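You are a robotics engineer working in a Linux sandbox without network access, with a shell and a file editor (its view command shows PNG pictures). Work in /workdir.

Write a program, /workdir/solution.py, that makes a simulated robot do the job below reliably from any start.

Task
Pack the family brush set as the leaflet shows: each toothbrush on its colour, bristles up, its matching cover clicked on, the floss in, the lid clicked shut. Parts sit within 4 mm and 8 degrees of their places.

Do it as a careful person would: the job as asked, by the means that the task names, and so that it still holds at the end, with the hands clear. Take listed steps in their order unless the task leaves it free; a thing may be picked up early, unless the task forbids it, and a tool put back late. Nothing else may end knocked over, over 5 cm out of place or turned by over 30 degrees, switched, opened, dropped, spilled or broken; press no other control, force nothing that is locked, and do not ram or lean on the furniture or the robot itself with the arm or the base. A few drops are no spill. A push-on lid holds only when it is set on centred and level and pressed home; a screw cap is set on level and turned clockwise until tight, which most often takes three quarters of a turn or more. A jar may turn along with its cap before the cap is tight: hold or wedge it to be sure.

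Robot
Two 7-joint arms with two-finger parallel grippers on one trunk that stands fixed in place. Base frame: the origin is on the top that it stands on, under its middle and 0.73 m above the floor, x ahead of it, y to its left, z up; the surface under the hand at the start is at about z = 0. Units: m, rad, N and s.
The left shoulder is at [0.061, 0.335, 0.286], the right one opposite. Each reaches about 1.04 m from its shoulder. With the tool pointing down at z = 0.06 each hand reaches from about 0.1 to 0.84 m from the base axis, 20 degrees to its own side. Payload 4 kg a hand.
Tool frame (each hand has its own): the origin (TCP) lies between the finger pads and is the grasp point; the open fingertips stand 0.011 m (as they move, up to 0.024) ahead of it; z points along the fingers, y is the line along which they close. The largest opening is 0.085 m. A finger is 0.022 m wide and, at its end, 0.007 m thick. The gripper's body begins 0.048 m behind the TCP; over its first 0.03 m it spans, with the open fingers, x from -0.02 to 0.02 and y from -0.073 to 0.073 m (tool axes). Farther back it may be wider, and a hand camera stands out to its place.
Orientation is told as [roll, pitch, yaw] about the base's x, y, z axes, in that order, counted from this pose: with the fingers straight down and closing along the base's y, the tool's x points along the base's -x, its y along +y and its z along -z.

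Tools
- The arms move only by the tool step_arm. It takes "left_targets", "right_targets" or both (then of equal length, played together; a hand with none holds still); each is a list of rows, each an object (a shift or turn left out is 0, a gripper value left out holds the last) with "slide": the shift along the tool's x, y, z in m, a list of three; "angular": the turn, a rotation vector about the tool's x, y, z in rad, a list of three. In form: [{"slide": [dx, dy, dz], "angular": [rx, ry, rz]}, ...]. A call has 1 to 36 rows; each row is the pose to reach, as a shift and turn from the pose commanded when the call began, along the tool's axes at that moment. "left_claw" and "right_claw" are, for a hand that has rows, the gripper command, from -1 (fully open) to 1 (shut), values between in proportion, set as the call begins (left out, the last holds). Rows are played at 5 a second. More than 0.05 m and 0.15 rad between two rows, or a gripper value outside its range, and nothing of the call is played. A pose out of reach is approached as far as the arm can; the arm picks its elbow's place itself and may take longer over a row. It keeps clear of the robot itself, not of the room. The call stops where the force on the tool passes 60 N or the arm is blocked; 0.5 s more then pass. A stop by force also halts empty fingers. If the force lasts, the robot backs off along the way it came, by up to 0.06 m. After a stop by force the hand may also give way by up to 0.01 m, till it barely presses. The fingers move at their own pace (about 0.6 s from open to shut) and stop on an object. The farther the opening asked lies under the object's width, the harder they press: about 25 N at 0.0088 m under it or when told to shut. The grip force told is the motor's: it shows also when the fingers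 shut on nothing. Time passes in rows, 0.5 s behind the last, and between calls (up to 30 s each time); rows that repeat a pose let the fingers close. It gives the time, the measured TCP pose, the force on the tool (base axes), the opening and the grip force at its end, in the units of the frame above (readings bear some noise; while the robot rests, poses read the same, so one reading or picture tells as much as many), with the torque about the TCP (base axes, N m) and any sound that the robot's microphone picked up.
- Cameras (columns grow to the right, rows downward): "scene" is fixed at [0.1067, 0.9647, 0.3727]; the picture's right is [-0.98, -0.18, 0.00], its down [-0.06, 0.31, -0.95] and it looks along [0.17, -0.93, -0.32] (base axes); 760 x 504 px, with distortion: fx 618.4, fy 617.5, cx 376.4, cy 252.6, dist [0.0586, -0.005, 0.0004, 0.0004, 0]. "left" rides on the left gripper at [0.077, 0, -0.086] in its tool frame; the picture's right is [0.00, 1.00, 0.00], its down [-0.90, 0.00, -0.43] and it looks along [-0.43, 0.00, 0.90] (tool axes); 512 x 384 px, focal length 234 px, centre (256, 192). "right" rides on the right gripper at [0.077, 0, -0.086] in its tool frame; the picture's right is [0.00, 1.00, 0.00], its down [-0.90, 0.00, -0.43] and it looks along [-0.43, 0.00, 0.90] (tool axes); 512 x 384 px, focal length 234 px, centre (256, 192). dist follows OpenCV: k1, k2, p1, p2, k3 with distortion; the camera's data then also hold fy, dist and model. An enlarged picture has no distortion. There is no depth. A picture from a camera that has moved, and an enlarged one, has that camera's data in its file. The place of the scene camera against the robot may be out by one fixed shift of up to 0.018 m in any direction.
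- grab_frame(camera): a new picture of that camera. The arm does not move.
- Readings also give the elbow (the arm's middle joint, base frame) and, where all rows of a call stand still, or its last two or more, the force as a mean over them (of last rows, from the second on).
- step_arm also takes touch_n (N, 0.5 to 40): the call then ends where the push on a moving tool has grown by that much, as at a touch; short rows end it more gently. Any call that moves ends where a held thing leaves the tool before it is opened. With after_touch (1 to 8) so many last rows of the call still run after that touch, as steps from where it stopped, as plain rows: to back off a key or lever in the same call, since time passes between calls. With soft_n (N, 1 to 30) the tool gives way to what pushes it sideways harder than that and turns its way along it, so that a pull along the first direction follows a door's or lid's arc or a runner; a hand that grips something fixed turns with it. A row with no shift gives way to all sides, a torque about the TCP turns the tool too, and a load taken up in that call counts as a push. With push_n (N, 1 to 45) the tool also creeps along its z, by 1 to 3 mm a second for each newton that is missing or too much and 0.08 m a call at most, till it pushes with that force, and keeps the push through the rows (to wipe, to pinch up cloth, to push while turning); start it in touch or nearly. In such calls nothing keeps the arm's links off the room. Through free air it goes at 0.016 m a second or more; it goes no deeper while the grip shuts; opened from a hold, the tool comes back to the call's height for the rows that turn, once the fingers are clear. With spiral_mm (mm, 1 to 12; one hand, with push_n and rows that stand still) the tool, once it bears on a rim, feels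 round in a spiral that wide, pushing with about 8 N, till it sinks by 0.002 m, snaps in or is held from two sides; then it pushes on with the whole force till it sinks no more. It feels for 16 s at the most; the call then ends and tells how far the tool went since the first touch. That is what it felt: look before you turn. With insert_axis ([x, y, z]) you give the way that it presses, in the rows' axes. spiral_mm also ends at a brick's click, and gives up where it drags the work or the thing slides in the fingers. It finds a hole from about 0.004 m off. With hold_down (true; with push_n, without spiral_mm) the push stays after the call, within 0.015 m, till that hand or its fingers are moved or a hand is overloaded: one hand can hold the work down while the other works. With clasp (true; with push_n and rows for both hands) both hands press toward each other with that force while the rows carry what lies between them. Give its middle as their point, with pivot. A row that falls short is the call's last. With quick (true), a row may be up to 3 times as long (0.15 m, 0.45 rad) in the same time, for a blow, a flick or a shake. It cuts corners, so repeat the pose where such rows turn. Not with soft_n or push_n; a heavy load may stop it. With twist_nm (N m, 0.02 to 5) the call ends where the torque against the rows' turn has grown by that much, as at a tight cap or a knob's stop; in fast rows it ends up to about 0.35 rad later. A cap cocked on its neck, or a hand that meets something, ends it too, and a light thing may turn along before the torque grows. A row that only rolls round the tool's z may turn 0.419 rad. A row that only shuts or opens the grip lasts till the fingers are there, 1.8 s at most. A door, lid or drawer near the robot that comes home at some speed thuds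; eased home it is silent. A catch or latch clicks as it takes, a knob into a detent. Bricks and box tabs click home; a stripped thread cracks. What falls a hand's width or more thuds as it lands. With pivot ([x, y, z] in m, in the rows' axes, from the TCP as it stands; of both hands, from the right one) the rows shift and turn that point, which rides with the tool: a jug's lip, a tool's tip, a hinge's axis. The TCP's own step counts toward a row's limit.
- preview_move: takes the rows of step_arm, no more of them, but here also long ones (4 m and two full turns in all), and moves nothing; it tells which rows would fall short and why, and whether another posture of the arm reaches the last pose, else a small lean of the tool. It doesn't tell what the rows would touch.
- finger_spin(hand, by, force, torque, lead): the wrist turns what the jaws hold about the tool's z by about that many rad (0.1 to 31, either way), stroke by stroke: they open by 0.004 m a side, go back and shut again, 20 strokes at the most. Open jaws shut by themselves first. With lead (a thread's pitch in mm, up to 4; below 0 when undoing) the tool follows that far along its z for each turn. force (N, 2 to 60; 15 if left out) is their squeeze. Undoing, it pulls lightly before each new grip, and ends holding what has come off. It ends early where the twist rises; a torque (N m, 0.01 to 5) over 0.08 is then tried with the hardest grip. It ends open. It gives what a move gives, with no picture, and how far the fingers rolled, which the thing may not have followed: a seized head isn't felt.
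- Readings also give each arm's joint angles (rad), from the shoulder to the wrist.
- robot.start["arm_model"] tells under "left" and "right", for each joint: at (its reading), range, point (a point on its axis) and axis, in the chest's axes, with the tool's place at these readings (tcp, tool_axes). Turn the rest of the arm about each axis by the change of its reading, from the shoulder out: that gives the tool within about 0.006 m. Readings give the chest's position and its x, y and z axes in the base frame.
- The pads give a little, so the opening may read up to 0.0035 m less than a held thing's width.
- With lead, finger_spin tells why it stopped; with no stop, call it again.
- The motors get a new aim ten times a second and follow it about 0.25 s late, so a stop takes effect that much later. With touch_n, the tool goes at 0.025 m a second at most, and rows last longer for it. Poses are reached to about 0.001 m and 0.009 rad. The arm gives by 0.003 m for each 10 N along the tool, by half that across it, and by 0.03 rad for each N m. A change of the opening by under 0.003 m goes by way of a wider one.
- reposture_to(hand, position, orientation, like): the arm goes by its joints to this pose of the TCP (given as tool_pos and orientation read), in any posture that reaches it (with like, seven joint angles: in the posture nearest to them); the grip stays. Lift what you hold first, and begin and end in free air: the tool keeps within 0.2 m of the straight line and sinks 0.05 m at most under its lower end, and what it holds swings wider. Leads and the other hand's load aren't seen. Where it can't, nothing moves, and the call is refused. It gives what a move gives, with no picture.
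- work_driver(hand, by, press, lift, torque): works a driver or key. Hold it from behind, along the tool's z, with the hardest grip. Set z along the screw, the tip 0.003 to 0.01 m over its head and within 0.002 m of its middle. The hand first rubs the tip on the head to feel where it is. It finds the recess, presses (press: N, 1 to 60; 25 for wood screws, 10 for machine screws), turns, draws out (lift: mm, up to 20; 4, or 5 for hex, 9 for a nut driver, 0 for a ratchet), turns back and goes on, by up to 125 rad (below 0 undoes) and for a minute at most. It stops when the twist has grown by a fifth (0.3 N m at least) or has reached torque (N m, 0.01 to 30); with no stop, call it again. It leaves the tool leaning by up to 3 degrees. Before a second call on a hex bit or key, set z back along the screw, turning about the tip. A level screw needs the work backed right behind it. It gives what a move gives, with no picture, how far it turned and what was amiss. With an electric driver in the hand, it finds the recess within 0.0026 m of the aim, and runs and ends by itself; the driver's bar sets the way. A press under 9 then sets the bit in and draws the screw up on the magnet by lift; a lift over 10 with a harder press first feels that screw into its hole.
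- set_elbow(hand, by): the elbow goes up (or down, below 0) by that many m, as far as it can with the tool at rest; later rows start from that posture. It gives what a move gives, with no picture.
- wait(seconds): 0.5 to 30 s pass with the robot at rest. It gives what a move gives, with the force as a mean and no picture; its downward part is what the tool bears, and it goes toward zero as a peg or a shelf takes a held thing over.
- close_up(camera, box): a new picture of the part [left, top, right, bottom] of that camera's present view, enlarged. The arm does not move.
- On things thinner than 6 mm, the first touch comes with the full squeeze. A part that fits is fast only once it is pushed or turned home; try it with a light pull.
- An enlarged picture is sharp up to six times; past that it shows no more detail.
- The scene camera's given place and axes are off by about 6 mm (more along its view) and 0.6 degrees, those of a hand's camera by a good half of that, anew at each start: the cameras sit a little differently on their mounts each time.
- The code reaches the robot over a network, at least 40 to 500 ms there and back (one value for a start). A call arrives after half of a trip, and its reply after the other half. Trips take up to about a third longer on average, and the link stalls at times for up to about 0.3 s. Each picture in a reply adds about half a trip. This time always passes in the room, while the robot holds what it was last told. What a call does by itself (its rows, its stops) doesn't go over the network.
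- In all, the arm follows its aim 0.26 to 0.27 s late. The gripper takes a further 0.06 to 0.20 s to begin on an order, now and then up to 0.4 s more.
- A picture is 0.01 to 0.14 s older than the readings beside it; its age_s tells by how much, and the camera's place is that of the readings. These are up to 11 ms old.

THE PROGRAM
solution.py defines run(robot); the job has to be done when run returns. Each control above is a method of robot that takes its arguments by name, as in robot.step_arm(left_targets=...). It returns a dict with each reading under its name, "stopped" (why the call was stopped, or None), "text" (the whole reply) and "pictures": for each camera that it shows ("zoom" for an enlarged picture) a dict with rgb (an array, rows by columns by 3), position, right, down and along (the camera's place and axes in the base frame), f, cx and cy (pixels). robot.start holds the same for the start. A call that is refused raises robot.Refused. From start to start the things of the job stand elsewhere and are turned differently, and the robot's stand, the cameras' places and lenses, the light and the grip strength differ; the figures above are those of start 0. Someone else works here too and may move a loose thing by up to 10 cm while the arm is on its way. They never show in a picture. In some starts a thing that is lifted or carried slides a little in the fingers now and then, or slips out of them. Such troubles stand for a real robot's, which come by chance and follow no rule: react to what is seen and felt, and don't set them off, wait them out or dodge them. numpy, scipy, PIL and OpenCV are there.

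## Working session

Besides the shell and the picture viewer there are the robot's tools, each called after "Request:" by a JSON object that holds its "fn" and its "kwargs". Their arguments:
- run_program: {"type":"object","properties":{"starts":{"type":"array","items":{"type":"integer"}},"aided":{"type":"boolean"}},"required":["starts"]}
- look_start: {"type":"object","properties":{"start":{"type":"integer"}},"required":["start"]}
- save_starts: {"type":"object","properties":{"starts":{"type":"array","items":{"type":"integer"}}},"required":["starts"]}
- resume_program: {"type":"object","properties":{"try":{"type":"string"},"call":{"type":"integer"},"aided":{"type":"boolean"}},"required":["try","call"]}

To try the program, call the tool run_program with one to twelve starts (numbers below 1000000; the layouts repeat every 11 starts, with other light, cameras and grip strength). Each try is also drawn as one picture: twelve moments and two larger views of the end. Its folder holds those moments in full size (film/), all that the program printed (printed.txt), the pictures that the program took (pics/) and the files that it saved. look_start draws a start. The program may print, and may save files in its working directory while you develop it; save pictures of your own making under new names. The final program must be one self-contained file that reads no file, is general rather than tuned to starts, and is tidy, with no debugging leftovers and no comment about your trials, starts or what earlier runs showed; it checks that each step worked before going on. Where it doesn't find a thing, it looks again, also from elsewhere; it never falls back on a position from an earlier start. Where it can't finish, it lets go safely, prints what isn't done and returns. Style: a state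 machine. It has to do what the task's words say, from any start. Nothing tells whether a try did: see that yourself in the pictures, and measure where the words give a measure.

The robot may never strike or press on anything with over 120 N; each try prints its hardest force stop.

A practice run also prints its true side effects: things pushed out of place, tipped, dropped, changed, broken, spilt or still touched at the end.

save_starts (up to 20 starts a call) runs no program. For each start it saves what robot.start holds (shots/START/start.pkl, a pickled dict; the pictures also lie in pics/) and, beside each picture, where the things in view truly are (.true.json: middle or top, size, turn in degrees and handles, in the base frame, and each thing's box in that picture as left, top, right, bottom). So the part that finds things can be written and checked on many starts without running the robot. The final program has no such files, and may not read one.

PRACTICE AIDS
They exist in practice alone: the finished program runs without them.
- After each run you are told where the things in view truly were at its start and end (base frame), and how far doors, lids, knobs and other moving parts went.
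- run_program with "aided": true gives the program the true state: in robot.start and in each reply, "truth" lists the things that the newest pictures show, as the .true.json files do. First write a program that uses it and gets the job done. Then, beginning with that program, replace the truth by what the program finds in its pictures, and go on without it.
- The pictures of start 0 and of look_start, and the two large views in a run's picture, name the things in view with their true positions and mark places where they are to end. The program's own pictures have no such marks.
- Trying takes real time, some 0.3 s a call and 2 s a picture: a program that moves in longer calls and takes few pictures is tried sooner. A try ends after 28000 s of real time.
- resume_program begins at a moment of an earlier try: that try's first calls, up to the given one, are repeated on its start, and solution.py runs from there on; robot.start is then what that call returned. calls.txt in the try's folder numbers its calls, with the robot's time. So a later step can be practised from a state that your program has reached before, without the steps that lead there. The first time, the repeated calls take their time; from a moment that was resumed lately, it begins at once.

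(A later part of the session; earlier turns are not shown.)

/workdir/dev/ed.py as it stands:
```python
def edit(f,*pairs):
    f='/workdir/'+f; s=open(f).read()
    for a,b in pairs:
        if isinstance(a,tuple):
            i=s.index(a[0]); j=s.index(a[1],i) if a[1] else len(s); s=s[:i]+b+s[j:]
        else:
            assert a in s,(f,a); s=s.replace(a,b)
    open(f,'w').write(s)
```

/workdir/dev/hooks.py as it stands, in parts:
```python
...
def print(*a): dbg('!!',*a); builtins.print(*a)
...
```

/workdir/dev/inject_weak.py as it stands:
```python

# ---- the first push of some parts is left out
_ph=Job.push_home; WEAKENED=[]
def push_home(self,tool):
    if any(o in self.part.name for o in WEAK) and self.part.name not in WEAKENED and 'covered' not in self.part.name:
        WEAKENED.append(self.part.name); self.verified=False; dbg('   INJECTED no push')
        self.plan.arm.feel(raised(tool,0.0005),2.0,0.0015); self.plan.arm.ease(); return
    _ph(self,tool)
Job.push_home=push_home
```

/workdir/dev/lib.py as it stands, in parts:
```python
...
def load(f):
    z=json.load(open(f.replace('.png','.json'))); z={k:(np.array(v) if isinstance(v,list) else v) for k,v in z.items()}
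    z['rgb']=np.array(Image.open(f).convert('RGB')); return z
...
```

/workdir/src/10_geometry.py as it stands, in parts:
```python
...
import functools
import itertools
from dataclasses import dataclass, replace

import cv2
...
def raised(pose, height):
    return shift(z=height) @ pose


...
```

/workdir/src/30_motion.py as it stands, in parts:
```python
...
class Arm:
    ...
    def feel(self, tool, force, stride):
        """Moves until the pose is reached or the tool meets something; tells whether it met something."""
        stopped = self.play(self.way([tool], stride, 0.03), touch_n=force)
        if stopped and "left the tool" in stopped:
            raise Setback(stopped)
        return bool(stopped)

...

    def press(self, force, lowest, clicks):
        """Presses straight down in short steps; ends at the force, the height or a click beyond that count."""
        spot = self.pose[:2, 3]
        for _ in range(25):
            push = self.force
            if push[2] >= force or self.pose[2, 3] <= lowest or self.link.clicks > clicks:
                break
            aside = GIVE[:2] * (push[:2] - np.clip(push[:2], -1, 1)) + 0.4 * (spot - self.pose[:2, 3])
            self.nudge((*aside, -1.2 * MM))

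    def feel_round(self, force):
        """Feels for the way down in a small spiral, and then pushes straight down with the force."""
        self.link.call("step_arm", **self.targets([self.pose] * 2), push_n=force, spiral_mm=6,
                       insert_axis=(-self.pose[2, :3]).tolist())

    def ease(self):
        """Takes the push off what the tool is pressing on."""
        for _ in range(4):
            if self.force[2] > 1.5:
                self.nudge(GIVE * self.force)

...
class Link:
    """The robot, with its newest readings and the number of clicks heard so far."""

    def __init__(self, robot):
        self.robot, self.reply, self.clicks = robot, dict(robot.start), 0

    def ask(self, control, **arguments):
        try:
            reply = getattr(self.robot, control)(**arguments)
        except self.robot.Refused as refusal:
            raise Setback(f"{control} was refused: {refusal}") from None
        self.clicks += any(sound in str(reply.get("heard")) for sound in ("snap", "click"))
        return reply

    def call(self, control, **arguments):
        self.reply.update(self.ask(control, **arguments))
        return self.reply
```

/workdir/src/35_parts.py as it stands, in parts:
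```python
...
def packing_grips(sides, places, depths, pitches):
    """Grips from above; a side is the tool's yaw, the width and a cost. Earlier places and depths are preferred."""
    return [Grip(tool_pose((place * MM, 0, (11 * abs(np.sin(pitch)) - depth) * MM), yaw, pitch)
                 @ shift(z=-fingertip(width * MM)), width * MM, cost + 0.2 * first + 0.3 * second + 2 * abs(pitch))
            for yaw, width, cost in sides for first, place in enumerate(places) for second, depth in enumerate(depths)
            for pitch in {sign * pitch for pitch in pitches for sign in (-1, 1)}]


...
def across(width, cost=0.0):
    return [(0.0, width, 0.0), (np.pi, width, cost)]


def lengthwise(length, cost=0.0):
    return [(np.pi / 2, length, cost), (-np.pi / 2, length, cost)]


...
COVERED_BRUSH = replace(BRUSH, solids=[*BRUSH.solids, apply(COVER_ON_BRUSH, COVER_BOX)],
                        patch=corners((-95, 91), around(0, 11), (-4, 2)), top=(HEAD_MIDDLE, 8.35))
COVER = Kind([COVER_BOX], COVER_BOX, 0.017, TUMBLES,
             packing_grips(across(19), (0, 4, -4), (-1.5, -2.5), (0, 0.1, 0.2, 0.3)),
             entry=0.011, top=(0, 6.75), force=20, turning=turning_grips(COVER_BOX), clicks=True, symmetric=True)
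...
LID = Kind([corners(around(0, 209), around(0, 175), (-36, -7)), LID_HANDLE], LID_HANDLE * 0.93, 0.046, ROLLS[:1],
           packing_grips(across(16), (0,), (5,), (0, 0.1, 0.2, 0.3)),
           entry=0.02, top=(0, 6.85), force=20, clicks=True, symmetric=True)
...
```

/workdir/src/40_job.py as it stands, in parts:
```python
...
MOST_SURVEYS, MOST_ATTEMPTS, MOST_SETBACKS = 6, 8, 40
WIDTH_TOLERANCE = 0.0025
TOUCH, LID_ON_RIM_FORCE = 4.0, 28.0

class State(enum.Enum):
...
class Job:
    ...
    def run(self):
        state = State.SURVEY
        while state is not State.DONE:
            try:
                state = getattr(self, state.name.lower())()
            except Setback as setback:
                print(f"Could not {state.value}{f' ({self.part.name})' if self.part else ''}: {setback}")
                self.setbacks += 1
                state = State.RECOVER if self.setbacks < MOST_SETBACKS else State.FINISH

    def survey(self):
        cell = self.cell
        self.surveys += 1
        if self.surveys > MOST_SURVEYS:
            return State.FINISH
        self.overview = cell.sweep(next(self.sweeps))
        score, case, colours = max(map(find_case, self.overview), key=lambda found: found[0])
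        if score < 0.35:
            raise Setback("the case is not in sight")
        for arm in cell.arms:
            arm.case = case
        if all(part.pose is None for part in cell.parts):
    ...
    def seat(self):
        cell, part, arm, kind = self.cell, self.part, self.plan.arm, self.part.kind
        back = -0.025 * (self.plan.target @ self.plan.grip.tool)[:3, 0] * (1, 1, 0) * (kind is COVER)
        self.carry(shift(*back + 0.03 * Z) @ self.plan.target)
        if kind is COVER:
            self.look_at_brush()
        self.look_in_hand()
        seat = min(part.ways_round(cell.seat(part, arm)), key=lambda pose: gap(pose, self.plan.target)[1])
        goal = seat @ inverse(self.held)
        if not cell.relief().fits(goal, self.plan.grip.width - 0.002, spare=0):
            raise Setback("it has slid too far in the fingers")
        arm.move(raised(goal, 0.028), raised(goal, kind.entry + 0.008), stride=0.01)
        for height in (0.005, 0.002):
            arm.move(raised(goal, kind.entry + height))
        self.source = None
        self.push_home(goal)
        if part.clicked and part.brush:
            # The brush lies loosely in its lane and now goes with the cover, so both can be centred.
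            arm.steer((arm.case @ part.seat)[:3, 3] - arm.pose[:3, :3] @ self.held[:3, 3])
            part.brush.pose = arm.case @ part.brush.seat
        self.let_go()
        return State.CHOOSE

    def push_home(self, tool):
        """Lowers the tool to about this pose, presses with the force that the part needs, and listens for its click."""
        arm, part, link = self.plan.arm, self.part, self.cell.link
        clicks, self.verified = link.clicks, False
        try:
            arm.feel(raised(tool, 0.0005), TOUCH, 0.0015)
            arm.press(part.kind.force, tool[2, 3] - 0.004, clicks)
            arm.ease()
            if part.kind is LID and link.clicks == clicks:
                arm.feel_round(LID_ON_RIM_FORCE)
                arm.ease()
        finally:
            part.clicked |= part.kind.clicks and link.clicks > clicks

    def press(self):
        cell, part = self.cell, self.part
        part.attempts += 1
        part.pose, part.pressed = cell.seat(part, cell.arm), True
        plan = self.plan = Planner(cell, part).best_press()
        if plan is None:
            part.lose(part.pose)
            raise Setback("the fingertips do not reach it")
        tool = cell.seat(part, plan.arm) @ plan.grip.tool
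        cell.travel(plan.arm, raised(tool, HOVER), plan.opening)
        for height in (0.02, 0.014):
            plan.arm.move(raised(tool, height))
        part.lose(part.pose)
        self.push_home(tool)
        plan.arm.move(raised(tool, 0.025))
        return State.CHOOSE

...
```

```bash
cd /workdir && cat > /tmp/cz.py <<'EOF'
from lib import *
for r in sys.argv[1:]:
    d=pickle.load(open(f'/workdir/runs/{r}/log.pkl','rb')); print('==',r); last=None; cur={}
    for i,p in enumerate(d['pics']):
        for t in p['truth'] or []:
            if 'cover' in t['name'] or 'lid' in t['name']: cur[t['name'].split()[0]]=t['centre']
        cx=d['cases']['left'][:3,3]
        s=' '.join(f"{k}:{(v[0]-cx[0])*1e3:.0f},{v[2]*1e3:.0f}" for k,v in sorted(cur.items()) if abs(v[1]-cx[1]+.077*(k!='brush'))<.008 and abs(v[0]-cx[0])<.08)
        if s!=last: print(i,s)
        last=s
EOF
./py /tmp/cz.py 028_start23 028_start29 028_start30 029_start26 029_start31 030_start35 030_start36 030_start40 030_start37; ./py -c "
import pickle;d=pickle.load(open('runs/030_start37/log.pkl','rb'));print(d['pics'][-1]['truth'][-3:])"
```

```text
== 028_start23
0 
70 orange:-27,28
76 green:4,28 orange:-27,28
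89 green:4,28 orange:-27,28 pink:35,28
95 blue:64,28 green:4,28 orange:-27,28 pink:34,28
103 blue:65,28 green:4,28 orange:-27,28 pink:34,28
111 blue:64,28 green:3,28 orange:-28,28 pink:34,28
121 blue:64,28 green:3,28 orange:-28,28 pink:33,28
137 blue:64,28 brush:3,63 green:3,28 orange:-28,28 pink:33,28
138 blue:64,28 brush:-0,36 green:3,28 orange:-28,28 pink:33,28
== 028_start29
0 
74 orange:-30,28
88 green:1,28 orange:-30,28
101 green:1,28 orange:-30,28 pink:31,28
107 blue:60,28 green:0,28 orange:-30,28 pink:31,28
116 blue:60,28 brush:-1,66 green:0,28 orange:-30,28 pink:31,28
117 blue:61,28 brush:-1,36 green:2,28 orange:-29,28 pink:32,28
== 028_start30
0 
73 orange:-29,28
86 green:2,28 orange:-29,28
92 green:1,28 orange:-29,28 pink:32,29
110 blue:62,29 green:1,28 orange:-29,28 pink:31,29
119 blue:62,29 brush:-1,63 green:1,28 orange:-29,28 pink:31,29
120 blue:62,29 brush:-2,36 green:1,28 orange:-29,28 pink:31,29
== 029_start26
0 
78 orange:-27,28
104 green:3,28 orange:-29,28
110 green:2,28 orange:-29,28 pink:33,29
128 blue:63,28 green:2,28 orange:-29,28 pink:32,29
133 blue:64,28 green:3,28 orange:-29,28 pink:32,29
137 blue:64,28 brush:-0,62 green:3,28 orange:-29,28 pink:32,29
138 blue:63,28 brush:-1,36 green:3,28 orange:-29,28 pink:32,29
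== 029_start31
0 
77 orange:-25,28
83 green:3,28 orange:-28,28
111 green:2,28 orange:-28,28 pink:34,29
124 blue:63,29 green:2,28 orange:-28,28 pink:32,29
130 blue:62,28 green:2,28 orange:-28,28 pink:32,29
== 030_start35
0 
103 orange:-28,28
109 green:1,29 orange:-30,28
115 green:1,29 orange:-30,28 pink:32,28
121 blue:62,28 green:1,29 orange:-30,28 pink:32,28
162 blue:62,28 brush:1,64 green:1,29 orange:-30,28 pink:32,28
163 blue:62,28 brush:-2,36 green:1,29 orange:-30,28 pink:31,28
== 030_start36
0 
99 orange:-28,28
109 green:1,29 orange:-29,28
115 green:1,29 orange:-29,28 pink:33,29
125 blue:61,29 green:0,29 orange:-29,28 pink:31,29
142 blue:61,29 green:1,29 orange:-29,28 pink:31,29
167 blue:61,29 brush:-1,65 green:1,29 orange:-29,28 pink:31,29
168 blue:62,29 brush:-1,36 green:1,29 orange:-29,28 pink:32,29
== 030_start40
0 
112 orange:-27,28
122 green:3,28 orange:-27,28
128 green:1,28 orange:-28,28 pink:32,29
134 blue:63,28 green:1,28 orange:-28,28 pink:33,29
151 blue:64,28 green:2,28 orange:-28,28 pink:33,29
155 blue:64,28 brush:-0,64 green:2,28 orange:-28,28 pink:33,29
156 blue:65,28 brush:1,36 green:3,28 orange:-27,28 pink:34,29
== 030_start37
0 
111 orange:-27,28
117 green:4,28 orange:-28,28
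123 green:4,28 orange:-28,28 pink:33,28
129 blue:63,28 green:4,28 orange:-28,28 pink:32,28
153 blue:64,28 green:4,28 orange:-28,28 pink:32,28
169 blue:64,28 brush:1,66 green:4,28 orange:-28,28 pink:32,28
170 blue:64,28 brush:0,36 green:4,28 orange:-28,28 pink:32,28
[{'name': 'brush set board', 'centre': [0.31, 0.07, 0.012], 'size': [0.8, 0.28, 0.023], 'yaw': -90.0, 'tilt': 0, 'foot_top_z': [0.0, 0.023]}, {'name': 'brush case', 'centre': [0.274, 0.071, 0.019], 'size': [0.212, 0.178, 0.018], 'yaw': -90.0, 'tilt': 0, 'foot_top_z': [0.01, 0.028]}, {'name': 'brush set leaflet', 'centre': [0.606, 0.052, 0.133], 'size': [0.42, 0.193, 0.265], 'yaw': -91.0, 'tilt': 0, 'foot_top_z': [0.0, 0.265]}]
```

```bash
cd /workdir && head -30 src/10_geometry.py && cat > /tmp/e.py <<'EOF'
from ed import edit
edit('src/30_motion.py',
 ('''    def press(self, force, lowest, clicks):
        """Presses straight down in short steps; ends at the force, the height or a click beyond that count."""''',
  '''    def press(self, force, lowest):
        """Presses straight down in short steps; ends at the force, the height or a click."""'''),
 ('self.link.clicks > clicks:','self.link.latched:'),
 ('''    """The robot, with its newest readings and the number of clicks heard so far."""''',
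  '''    """The robot, with its newest readings and the sounds of catches that have not been dealt with yet."""'''),
 ('''        self.robot, self.reply, self.clicks = robot, dict(robot.start), 0
''','''        self.robot, self.reply, self.sounds = robot, dict(robot.start), []

    @property
    def latched(self):
        """Whether a catch has been heard to take, and not to pop open since."""
        return bool(self.sounds) and self.sounds[-1] != "pop"
'''),
 ('''        self.clicks += any(sound in str(reply.get("heard")) for sound in ("snap", "click"))
''','''        self.sounds += re.findall("snap|click|pop", str(reply.get("heard")))
'''))
edit('src/35_parts.py',
 ('''packing_grips(across(19), (0, 4, -4), (-1.5, -2.5), (0, 0.1, 0.2, 0.3)),''',
  '''packing_grips(lengthwise(36), (0,), (-2.5,), (0, 0.1, 0.2)),   # between two covers, a finger would jam'''))
edit('src/40_job.py',
 ('TOUCH, LID_ON_RIM_FORCE = 4.0, 28.0','TOUCH, FINGERTIP_FORCE, LID_ON_RIM_FORCE = 4.0, 20.0, 28.0'),
 ('''                state = State.RECOVER if self.setbacks < MOST_SETBACKS else State.FINISH
''','''                state = State.RECOVER if self.setbacks < MOST_SETBACKS else State.FINISH
            self.listen()

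    def listen(self):
        """A catch that was heard is that of the part at hand; but after a pop, no cover is trusted until pressed again."""
        link, part = self.cell.link, self.part
        if link.sounds and part:
            part.clicked = part.kind.clicks and link.latched
            if "pop" in link.sounds and part.kind is not LID:
                for brush in (other for other in self.cell.parts if other.kind is COVERED_BRUSH):
                    brush.packed = brush.pressed = False
        link.sounds.clear()
'''),
 ('''        self.push_home(goal)
        if part.clicked and part.brush:''','''        self.push_home(goal, kind.force)
        if part.brush and cell.link.latched:'''),
 (('    def push_home(self, tool):','    def press(self):'),'''    def push_home(self, tool, force):
        """Lowers the tool to about this pose and presses, up to the force or until the part clicks."""
        arm, self.verified = self.plan.arm, False
        arm.feel(raised(tool, 0.0005), TOUCH, 0.0015)
        arm.press(force, tool[2, 3] - 0.004)
        arm.ease()
        if self.part.kind is LID and not self.cell.link.latched:
            arm.feel_round(LID_ON_RIM_FORCE)
            arm.ease()

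'''),
 ('        self.push_home(tool)\n','        self.push_home(tool, FINGERTIP_FORCE)\n'))
edit('src/10_geometry.py',('import itertools\n','import itertools\nimport re\n'))
EOF
./py /tmp/e.py; ./build; grep -n -A14 "def push_home" solution.py; cat ed.py
```

```text
"""Packs the family brush set: brushes, head covers, floss, lid.

Lengths are in metres and angles in radians; poses are 4 x 4 matrices. The case's frame has its origin on the
table under the case's middle, x across the lanes (away from the floss pocket) and y from the heads to the tails.
A part's frame has its origin in the part's middle, x along it and z out of its top.
"""
import contextlib
import enum
import functools
import itertools
from dataclasses import dataclass, replace

import cv2
import numpy as np
from scipy.optimize import linear_sum_assignment
from scipy.spatial.transform import Rotation

MM = 1e-3
X, Y, Z = np.eye(3)


class Setback(Exception):
    """A step did not work; the job goes on by looking again."""


# ---------------------------------------------------------------------------------------------------- geometry

def shift(x=0.0, y=0.0, z=0.0):
    pose = np.eye(4)
    pose[:3, 3] = x, y, z
1735:    def push_home(self, tool, force):
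1736-        """Lowers the tool to about this pose and presses, up to the force or until the part clicks."""
1737-        arm, self.verified = self.plan.arm, False
1738-        arm.feel(raised(tool, 0.0005), TOUCH, 0.0015)
1739-        arm.press(force, tool[2, 3] - 0.004)
1740-        arm.ease()
1741-        if self.part.kind is LID and not self.cell.link.latched:
1742-            arm.feel_round(LID_ON_RIM_FORCE)
1743-            arm.ease()
1744-
1745-    def press(self):
1746-        cell, part = self.cell, self.part
1747-        part.attempts += 1
1748-        part.pose, part.pressed = cell.seat(part, cell.arm), True
1749-        plan = self.plan = Planner(cell, part).best_press()cat: ed.py: No such file or directory
```

```bash
cd /workdir && sed -i 's/def push_home(self,tool):/def push_home(self,tool,force):/; s/_ph(self,tool)/_ph(self,tool,force)/' dev/inject_weak.py && ./build && awk 'length>125' src/*.py
```

```text
(no output)
```

Request:
{"fn": "run_program", "kwargs": {"starts": [0,1,2,3,4,5,6,7], "aided": true}}

```text
start 0: the program ran to its end; ended at 904 s after 657 calls; force stops 0; side effects: none; picture: runs/032_start0/film.png
truly, at the start (base frame, m): blue toothbrush middle [0.265, 0.429, 0.026], turned -90.0 degrees; pink toothbrush middle [0.365, 0.429, 0.026], turned -90.0 degrees; green toothbrush middle [0.215, 0.429, 0.026], turned -90.0 degrees; orange toothbrush middle [0.315, 0.429, 0.026], turned -90.0 degrees; floss dispenser middle [0.433, 0.367, 0.019], turned -70.0 degrees; blue head cover middle [0.149, 0.122, 0.01], turned 140.0 degrees; pink head cover middle [0.456, 0.17, 0.015], turned 127.0 degrees; green head cover middle [0.417, 0.235, 0.017], turned 87.0 degrees; orange head cover middle [0.164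, 0.023, 0.015], turned 177.0 degrees; brush case lid middle [0.345, -0.161, 0.032], turned 28.0 degrees; brush case middle [0.275, 0.17, 0.019], turned -90.0 degrees; brush set board middle [0.31, 0.17, 0.012], turned -90.0 degrees; brush set leaflet middle [0.606, 0.216, 0.133], turned -87.0 degrees
truly, at the end (base frame, m): blue toothbrush middle [0.337, 0.171, 0.026], turned -90.0 degrees; pink toothbrush middle [0.307, 0.17, 0.026], turned -90.0 degrees; green toothbrush middle [0.277, 0.17, 0.026], turned -90.0 degrees; orange toothbrush middle [0.248, 0.17, 0.026], turned -90.0 degrees; floss dispenser middle [0.213, 0.17, 0.023], turned -90.0 degrees; blue head cover middle [0.337, 0.094, 0.028], turned 90.0 degrees; pink head cover middle [0.307, 0.093, 0.028], turned 89.0 degrees; green head cover middle [0.277, 0.094, 0.028], turned 90.0 degrees; orange head cover middle [0.248, 0.093, 0.028], turned 90.0 degrees; brush case lid middle [0.275, 0.171, 0.036], turned -90.0 degrees
Could not take it (orange cover): it is no longer where it was
The set is packed and the lid has clicked shut.

start 1: the program ran to its end; ended at 823 s after 679 calls; force stops 0; side effects: none; picture: runs/032_start1/film.png
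truly, at the start (base frame, m): blue toothbrush middle [0.265, 0.429, 0.026], turned -90.0 degrees; pink toothbrush middle [0.365, 0.429, 0.026], turned -90.0 degrees; green toothbrush middle [0.215, 0.429, 0.026], turned -90.0 degrees; orange toothbrush middle [0.315, 0.429, 0.026], turned -90.0 degrees; floss dispenser middle [0.085, 0.231, 0.009], turned -175.0 degrees; blue head cover middle [0.42, 0.084, 0.017], turned 29.0 degrees; pink head cover middle [0.455, 0.171, 0.015], turned 133.0 degrees; green head cover middle [0.281, 0.304, 0.017], turned -176.0 degrees; orange head cover middle [0.428, 0.422, 0.017], turned 103.0 degrees; brush case lid middle [0.331, -0.159, 0.032], turned 30.0 degrees; brush set leaflet middle [0.603, 0.283, 0.133], turned -88.0 degrees; brush set board middle [0.31, 0.17, 0.012], turned -90.0 degrees; brush case middle [0.275, 0.17, 0.019], turned -90.0 degrees; slip printer middle [0.425, 0.94, 0.064], turned -90.0 degrees
truly, at the end (base frame, m): blue toothbrush middle [0.337, 0.169, 0.026], turned -90.0 degrees; pink toothbrush middle [0.308, 0.169, 0.026], turned -90.0 degrees; green toothbrush middle [0.277, 0.17, 0.026], turned -90.0 degrees; orange toothbrush middle [0.247, 0.169, 0.026], turned -90.0 degrees; floss dispenser middle [0.214, 0.168, 0.023], turned -90.0 degrees; blue head cover middle [0.337, 0.092, 0.028], turned 90.0 degrees; pink head cover middle [0.308, 0.092, 0.028], turned 90.0 degrees; green head cover middle [0.277, 0.093, 0.028], turned -90.0 degrees; orange head cover middle [0.247, 0.092, 0.028], turned -91.0 degrees; brush case lid middle [0.274, 0.169, 0.036], turned 90.0 degrees
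Could not put it in its place and press it home (blue cover): it has slid too far in the fingers
The set is packed and the lid has clicked shut.

start 2: the program ran to its end; ended at 945 s after 768 calls; force stops 0; side effects: none; picture: runs/032_start2/film.png
truly, at the start (base frame, m): blue toothbrush middle [0.265, 0.229, 0.026], turned -90.0 degrees; pink toothbrush middle [0.365, 0.229, 0.026], turned -90.0 degrees; green toothbrush middle [0.215, 0.229, 0.026], turned -90.0 degrees; orange toothbrush middle [0.315, 0.229, 0.026], turned -90.0 degrees; floss dispenser middle [0.47, 0.226, 0.015], turned 39.0 degrees; blue head cover middle [0.154, -0.023, 0.007], turned 69.0 degrees; pink head cover middle [0.128, 0.198, 0.007], turned 133.0 degrees; green head cover middle [0.456, 0.048, 0.015], turned -33.0 degrees; orange head cover middle [0.447, -0.151, 0.017], turned 132.0 degrees; brush case lid middle [0.359, -0.33, 0.032], turned 94.0 degrees; brush set board middle [0.31, -0.03, 0.012], turned -90.0 degrees; brush case middle [0.275, -0.03, 0.019], turned -90.0 degrees; brush set leaflet middle [0.612, -0.035, 0.133], turned -92.0 degrees; slip printer middle [0.425, 0.74, 0.064], turned -90.0 degrees; blue plug middle [0.258, 0.672, 0.006], turned -90.0 degrees
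truly, at the end (base frame, m): blue toothbrush middle [0.338, -0.03, 0.026], turned -90.0 degrees; pink toothbrush middle [0.309, -0.03, 0.026], turned -90.0 degrees; green toothbrush middle [0.278, -0.03, 0.026], turned -90.0 degrees; orange toothbrush middle [0.249, -0.031, 0.026], turned -90.0 degrees; floss dispenser middle [0.215, -0.029, 0.023], turned -90.0 degrees; blue head cover middle [0.339, -0.107, 0.028], turned 90.0 degrees; pink head cover middle [0.309, -0.106, 0.028], turned -90.0 degrees; green head cover middle [0.278, -0.107, 0.028], turned 90.0 degrees; orange head cover middle [0.249, -0.107, 0.028], turned 90.0 degrees; brush case lid middle [0.275, -0.029, 0.036], turned -90.0 degrees
Could not put it in its place and press it home (green cover): stopped in row 9 (right hand): the held thing left the tool; the commanded pose is now the measured one
Could not put it in its place and press it home (green cover): it has slid too far in the fingers
The set is packed and the lid has clicked shut.

start 3: the program ran to its end; ended at 804 s after 713 calls; force stops 0; side effects: none; picture: runs/032_start3/film.png
truly, at the start (base frame, m): blue toothbrush middle [0.265, 0.229, 0.026], turned -90.0 degrees; pink toothbrush middle [0.365, 0.229, 0.026], turned -90.0 degrees; green toothbrush middle [0.215, 0.229, 0.026], turned -90.0 degrees; orange toothbrush middle [0.315, 0.229, 0.026], turned -90.0 degrees; blue head cover middle [0.455, -0.054, 0.015], turned -135.0 degrees; pink head cover middle [0.386, -0.226, 0.017], turned 69.0 degrees; green head cover middle [0.465, -0.226, 0.01], turned 110.0 degrees; orange head cover middle [0.466, 0.199, 0.01], turned 102.0 degrees; brush case lid middle [0.248, -0.38, 0.03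], turned -164.0 degrees; brush case middle [0.275, -0.03, 0.019], turned -90.0 degrees; brush set board middle [0.31, -0.03, 0.012], turned -90.0 degrees; brush set leaflet middle [0.603, 0.039, 0.133], turned -94.0 degrees; slip printer middle [0.425, 0.74, 0.064], turned -90.0 degrees; blue plug middle [0.258, 0.672, 0.006], turned -90.0 degrees
truly, at the end (base frame, m): blue toothbrush middle [0.338, -0.03, 0.026], turned -90.0 degrees; pink toothbrush middle [0.308, -0.029, 0.026], turned -90.0 degrees; green toothbrush middle [0.278, -0.031, 0.026], turned -90.0 degrees; orange toothbrush middle [0.249, -0.031, 0.026], turned -90.0 degrees; floss dispenser middle [0.214, -0.03, 0.023], turned -90.0 degrees; blue head cover middle [0.338, -0.106, 0.028], turned -90.0 degrees; pink head cover middle [0.309, -0.106, 0.028], turned 90.0 degrees; green head cover middle [0.278, -0.108, 0.028], turned -90.0 degrees; orange head cover middle [0.249, -0.107, 0.028], turned 90.0 degrees; brush case lid middle [0.275, -0.03, 0.036], turned 90.0 degrees; blue plug middle [0.258, 0.672, 0.006], turned -90.0 degrees; slip printer middle [0.425, 0.74, 0.064], turned -90.0 degrees
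Could not put it in its place and press it home (blue cover): stopped in row 2 (left hand): the held thing left the tool; the commanded pose is now the measured one
The set is packed and the lid has clicked shut.

start 4: the program ran to its end; ended at 715 s after 653 calls; force stops 0; side effects: none; picture: runs/032_start4/film.png
truly, at the start (base frame, m): blue toothbrush middle [0.265, 0.329, 0.026], turned -90.0 degrees; pink toothbrush middle [0.365, 0.329, 0.026], turned -90.0 degrees; green toothbrush middle [0.215, 0.329, 0.026], turned -90.0 degrees; orange toothbrush middle [0.315, 0.329, 0.026], turned -90.0 degrees; floss dispenser middle [0.413, 0.322, 0.019], turned -21.0 degrees; blue head cover middle [0.184, -0.071, 0.017], turned 43.0 degrees; pink head cover middle [0.41, 0.134, 0.017], turned -144.0 degrees; green head cover middle [0.399, -0.046, 0.017], turned -47.0 degrees; orange head cover middle [0.428, 0.073, 0.017], turned -22.0 degrees; brush case lid middle [0.331, -0.205, 0.032], turned 104.0 degrees; brush set leaflet middle [0.606, 0.052, 0.133], turned -91.0 degrees; brush case middle [0.275, 0.07, 0.019], turned -90.0 degrees; brush set board middle [0.31, 0.07, 0.012], turned -90.0 degrees; slip printer middle [0.425, 0.84, 0.064], turned -90.0 degrees
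truly, at the end (base frame, m): blue toothbrush middle [0.338, 0.07, 0.026], turned -90.0 degrees; pink toothbrush middle [0.308, 0.071, 0.026], turned -90.0 degrees; green toothbrush middle [0.278, 0.07, 0.026], turned -90.0 degrees; orange toothbrush middle [0.248, 0.07, 0.026], turned -90.0 degrees; floss dispenser middle [0.213, 0.071, 0.023], turned -90.0 degrees; blue head cover middle [0.338, -0.007, 0.028], turned -90.0 degrees; pink head cover middle [0.308, -0.006, 0.028], turned 91.0 degrees; green head cover middle [0.278, -0.006, 0.028], turned 89.0 degrees; orange head cover middle [0.248, -0.007, 0.028], turned 90.0 degrees; brush case lid middle [0.275, 0.071, 0.036], turned 90.0 degrees; blue plug middle [0.258, 0.772, 0.006], turned -90.0 degrees; slip printer middle [0.425, 0.84, 0.064], turned -90.0 degrees
Could not take it (blue cover): it is no longer where it was
Could not put it in its place and press it home (floss): it has slid too far in the fingers
The set is packed and the lid has clicked shut.

start 5: the program ran to its end; ended at 820 s after 698 calls; force stops 0; side effects: none; picture: runs/032_start5/film.png
truly, at the start (base frame, m): blue toothbrush middle [0.265, 0.329, 0.026], turned -90.0 degrees; pink toothbrush middle [0.365, 0.329, 0.026], turned -90.0 degrees; green toothbrush middle [0.215, 0.329, 0.026], turned -90.0 degrees; orange toothbrush middle [0.315, 0.329, 0.026], turned -90.0 degrees; floss dispenser middle [0.161, 0.242, 0.017], turned -150.0 degrees; pink head cover middle [0.181, 0.354, 0.017], turned -69.0 degrees; green head cover middle [0.334, 0.209, 0.017], turned -13.0 degrees; orange head cover middle [0.466, 0.192, 0.011], turned -65.0 degrees; brush case lid middle [0.36, -0.22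, 0.032], turned -85.0 degrees; brush set board middle [0.31, 0.07, 0.012], turned -90.0 degrees; brush case middle [0.275, 0.07, 0.019], turned -90.0 degrees; brush set leaflet middle [0.61, 0.059, 0.133], turned -90.0 degrees; slip printer middle [0.425, 0.84, 0.064], turned -90.0 degrees; blue plug middle [0.258, 0.772, 0.006], turned -90.0 degrees
truly, at the end (base frame, m): blue toothbrush middle [0.337, 0.068, 0.026], turned -90.0 degrees; pink toothbrush middle [0.308, 0.067, 0.026], turned -90.0 degrees; green toothbrush middle [0.277, 0.068, 0.026], turned -91.0 degrees; orange toothbrush middle [0.247, 0.069, 0.026], turned -91.0 degrees; floss dispenser middle [0.213, 0.069, 0.023], turned -90.0 degrees; blue head cover middle [0.338, -0.009, 0.028], turned 90.0 degrees; pink head cover middle [0.308, -0.01, 0.028], turned 91.0 degrees; green head cover middle [0.277, -0.009, 0.028], turned -90.0 degrees; orange head cover middle [0.246, -0.008, 0.028], turned 90.0 degrees; brush case lid middle [0.275, 0.069, 0.036], turned 90.0 degrees
Could not set it down, to take it anew (orange cover): stopped in row 13 (left hand): the held thing left the tool; the commanded pose is now the measured one
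The set is packed and the lid has clicked shut.

start 6: the program ran to its end; ended at 806 s after 742 calls; force stops 0; side effects: none; picture: runs/032_start6/film.png
truly, at the start (base frame, m): blue toothbrush middle [0.265, 0.229, 0.026], turned -90.0 degrees; pink toothbrush middle [0.365, 0.229, 0.026], turned -90.0 degrees; green toothbrush middle [0.215, 0.229, 0.026], turned -90.0 degrees; orange toothbrush middle [0.315, 0.229, 0.026], turned -90.0 degrees; floss dispenser middle [0.416, 0.274, 0.019], turned 133.0 degrees; blue head cover middle [0.462, 0.006, 0.01], turned -82.0 degrees; pink head cover middle [0.136, 0.041, 0.007], turned 64.0 degrees; green head cover middle [0.33, -0.168, 0.017], turned -31.0 degrees; orange head cover middle [0.144, -0.112, 0.007], turned -50.0 degrees; brush case lid middle [0.337, -0.358, 0.032], turned 66.0 degrees; slip printer middle [0.425, 0.74, 0.064], turned -90.0 degrees; brush set leaflet middle [0.591, -0.004, 0.133], turned -89.0 degrees; brush set board middle [0.31, -0.03, 0.012], turned -90.0 degrees; brush case middle [0.275, -0.03, 0.019], turned -90.0 degrees; blue plug middle [0.258, 0.672, 0.006], turned -90.0 degrees
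truly, at the end (base frame, m): blue toothbrush middle [0.337, -0.031, 0.026], turned -91.0 degrees; pink toothbrush middle [0.307, -0.029, 0.026], turned -91.0 degrees; green toothbrush middle [0.277, -0.031, 0.026], turned -91.0 degrees; orange toothbrush middle [0.247, -0.029, 0.026], turned -90.0 degrees; floss dispenser middle [0.213, -0.03, 0.023], turned -90.0 degrees; blue head cover middle [0.336, -0.108, 0.028], turned -90.0 degrees; pink head cover middle [0.306, -0.106, 0.028], turned -90.0 degrees; green head cover middle [0.276, -0.107, 0.028], turned -91.0 degrees; orange head cover middle [0.246, -0.106, 0.028], turned -90.0 degrees; brush case lid middle [0.274, -0.031, 0.036], turned 90.0 degrees; slip printer middle [0.425, 0.74, 0.064], turned -90.0 degrees
Could not take it (floss): it is no longer where it was
The set is packed and the lid has clicked shut.

start 7: the program ran to its end; ended at 855 s after 756 calls; force stops 0; side effects: none; picture: runs/032_start7/film.png
truly, at the start (base frame, m): blue toothbrush middle [0.215, 0.379, 0.026], turned -90.0 degrees; pink toothbrush middle [0.315, 0.379, 0.026], turned -90.0 degrees; green toothbrush middle [0.165, 0.379, 0.026], turned -90.0 degrees; orange toothbrush middle [0.265, 0.379, 0.026], turned -90.0 degrees; floss dispenser middle [0.382, 0.339, 0.019], turned -115.0 degrees; blue head cover middle [0.411, 0.175, 0.013], turned 35.0 degrees; pink head cover middle [0.359, -0.025, 0.017], turned 151.0 degrees; green head cover middle [0.414, 0.127, 0.011], turned -44.0 degrees; orange head cover middle [0.372, 0.456, 0.017], turned -44.0 degrees; brush case lid middle [0.193, -0.116, 0.032], turned -169.0 degrees; brush set leaflet middle [0.557, 0.148, 0.133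], turned -87.0 degrees; brush set board middle [0.26, 0.12, 0.012], turned -90.0 degrees; brush case middle [0.225, 0.12, 0.019], turned -90.0 degrees; slip printer middle [0.375, 0.89, 0.064], turned -90.0 degrees
truly, at the end (base frame, m): blue toothbrush middle [0.287, 0.12, 0.026], turned -90.0 degrees; pink toothbrush middle [0.257, 0.12, 0.026], turned -90.0 degrees; green toothbrush middle [0.227, 0.12, 0.026], turned -90.0 degrees; orange toothbrush middle [0.198, 0.119, 0.026], turned -90.0 degrees; floss dispenser middle [0.163, 0.12, 0.023], turned -90.0 degrees; blue head cover middle [0.288, 0.043, 0.028], turned 90.0 degrees; pink head cover middle [0.257, 0.043, 0.028], turned 90.0 degrees; green head cover middle [0.227, 0.043, 0.028], turned 90.0 degrees; orange head cover middle [0.198, 0.042, 0.028], turned -90.0 degrees; brush case lid middle [0.225, 0.12, 0.036], turned 90.0 degrees
Could not find a part and measure how it lies (green brush): the right arm has no free way
Could not put it in its place and press it home (floss): it has slid too far in the fingers
The set is packed and the lid has clicked shut.
```

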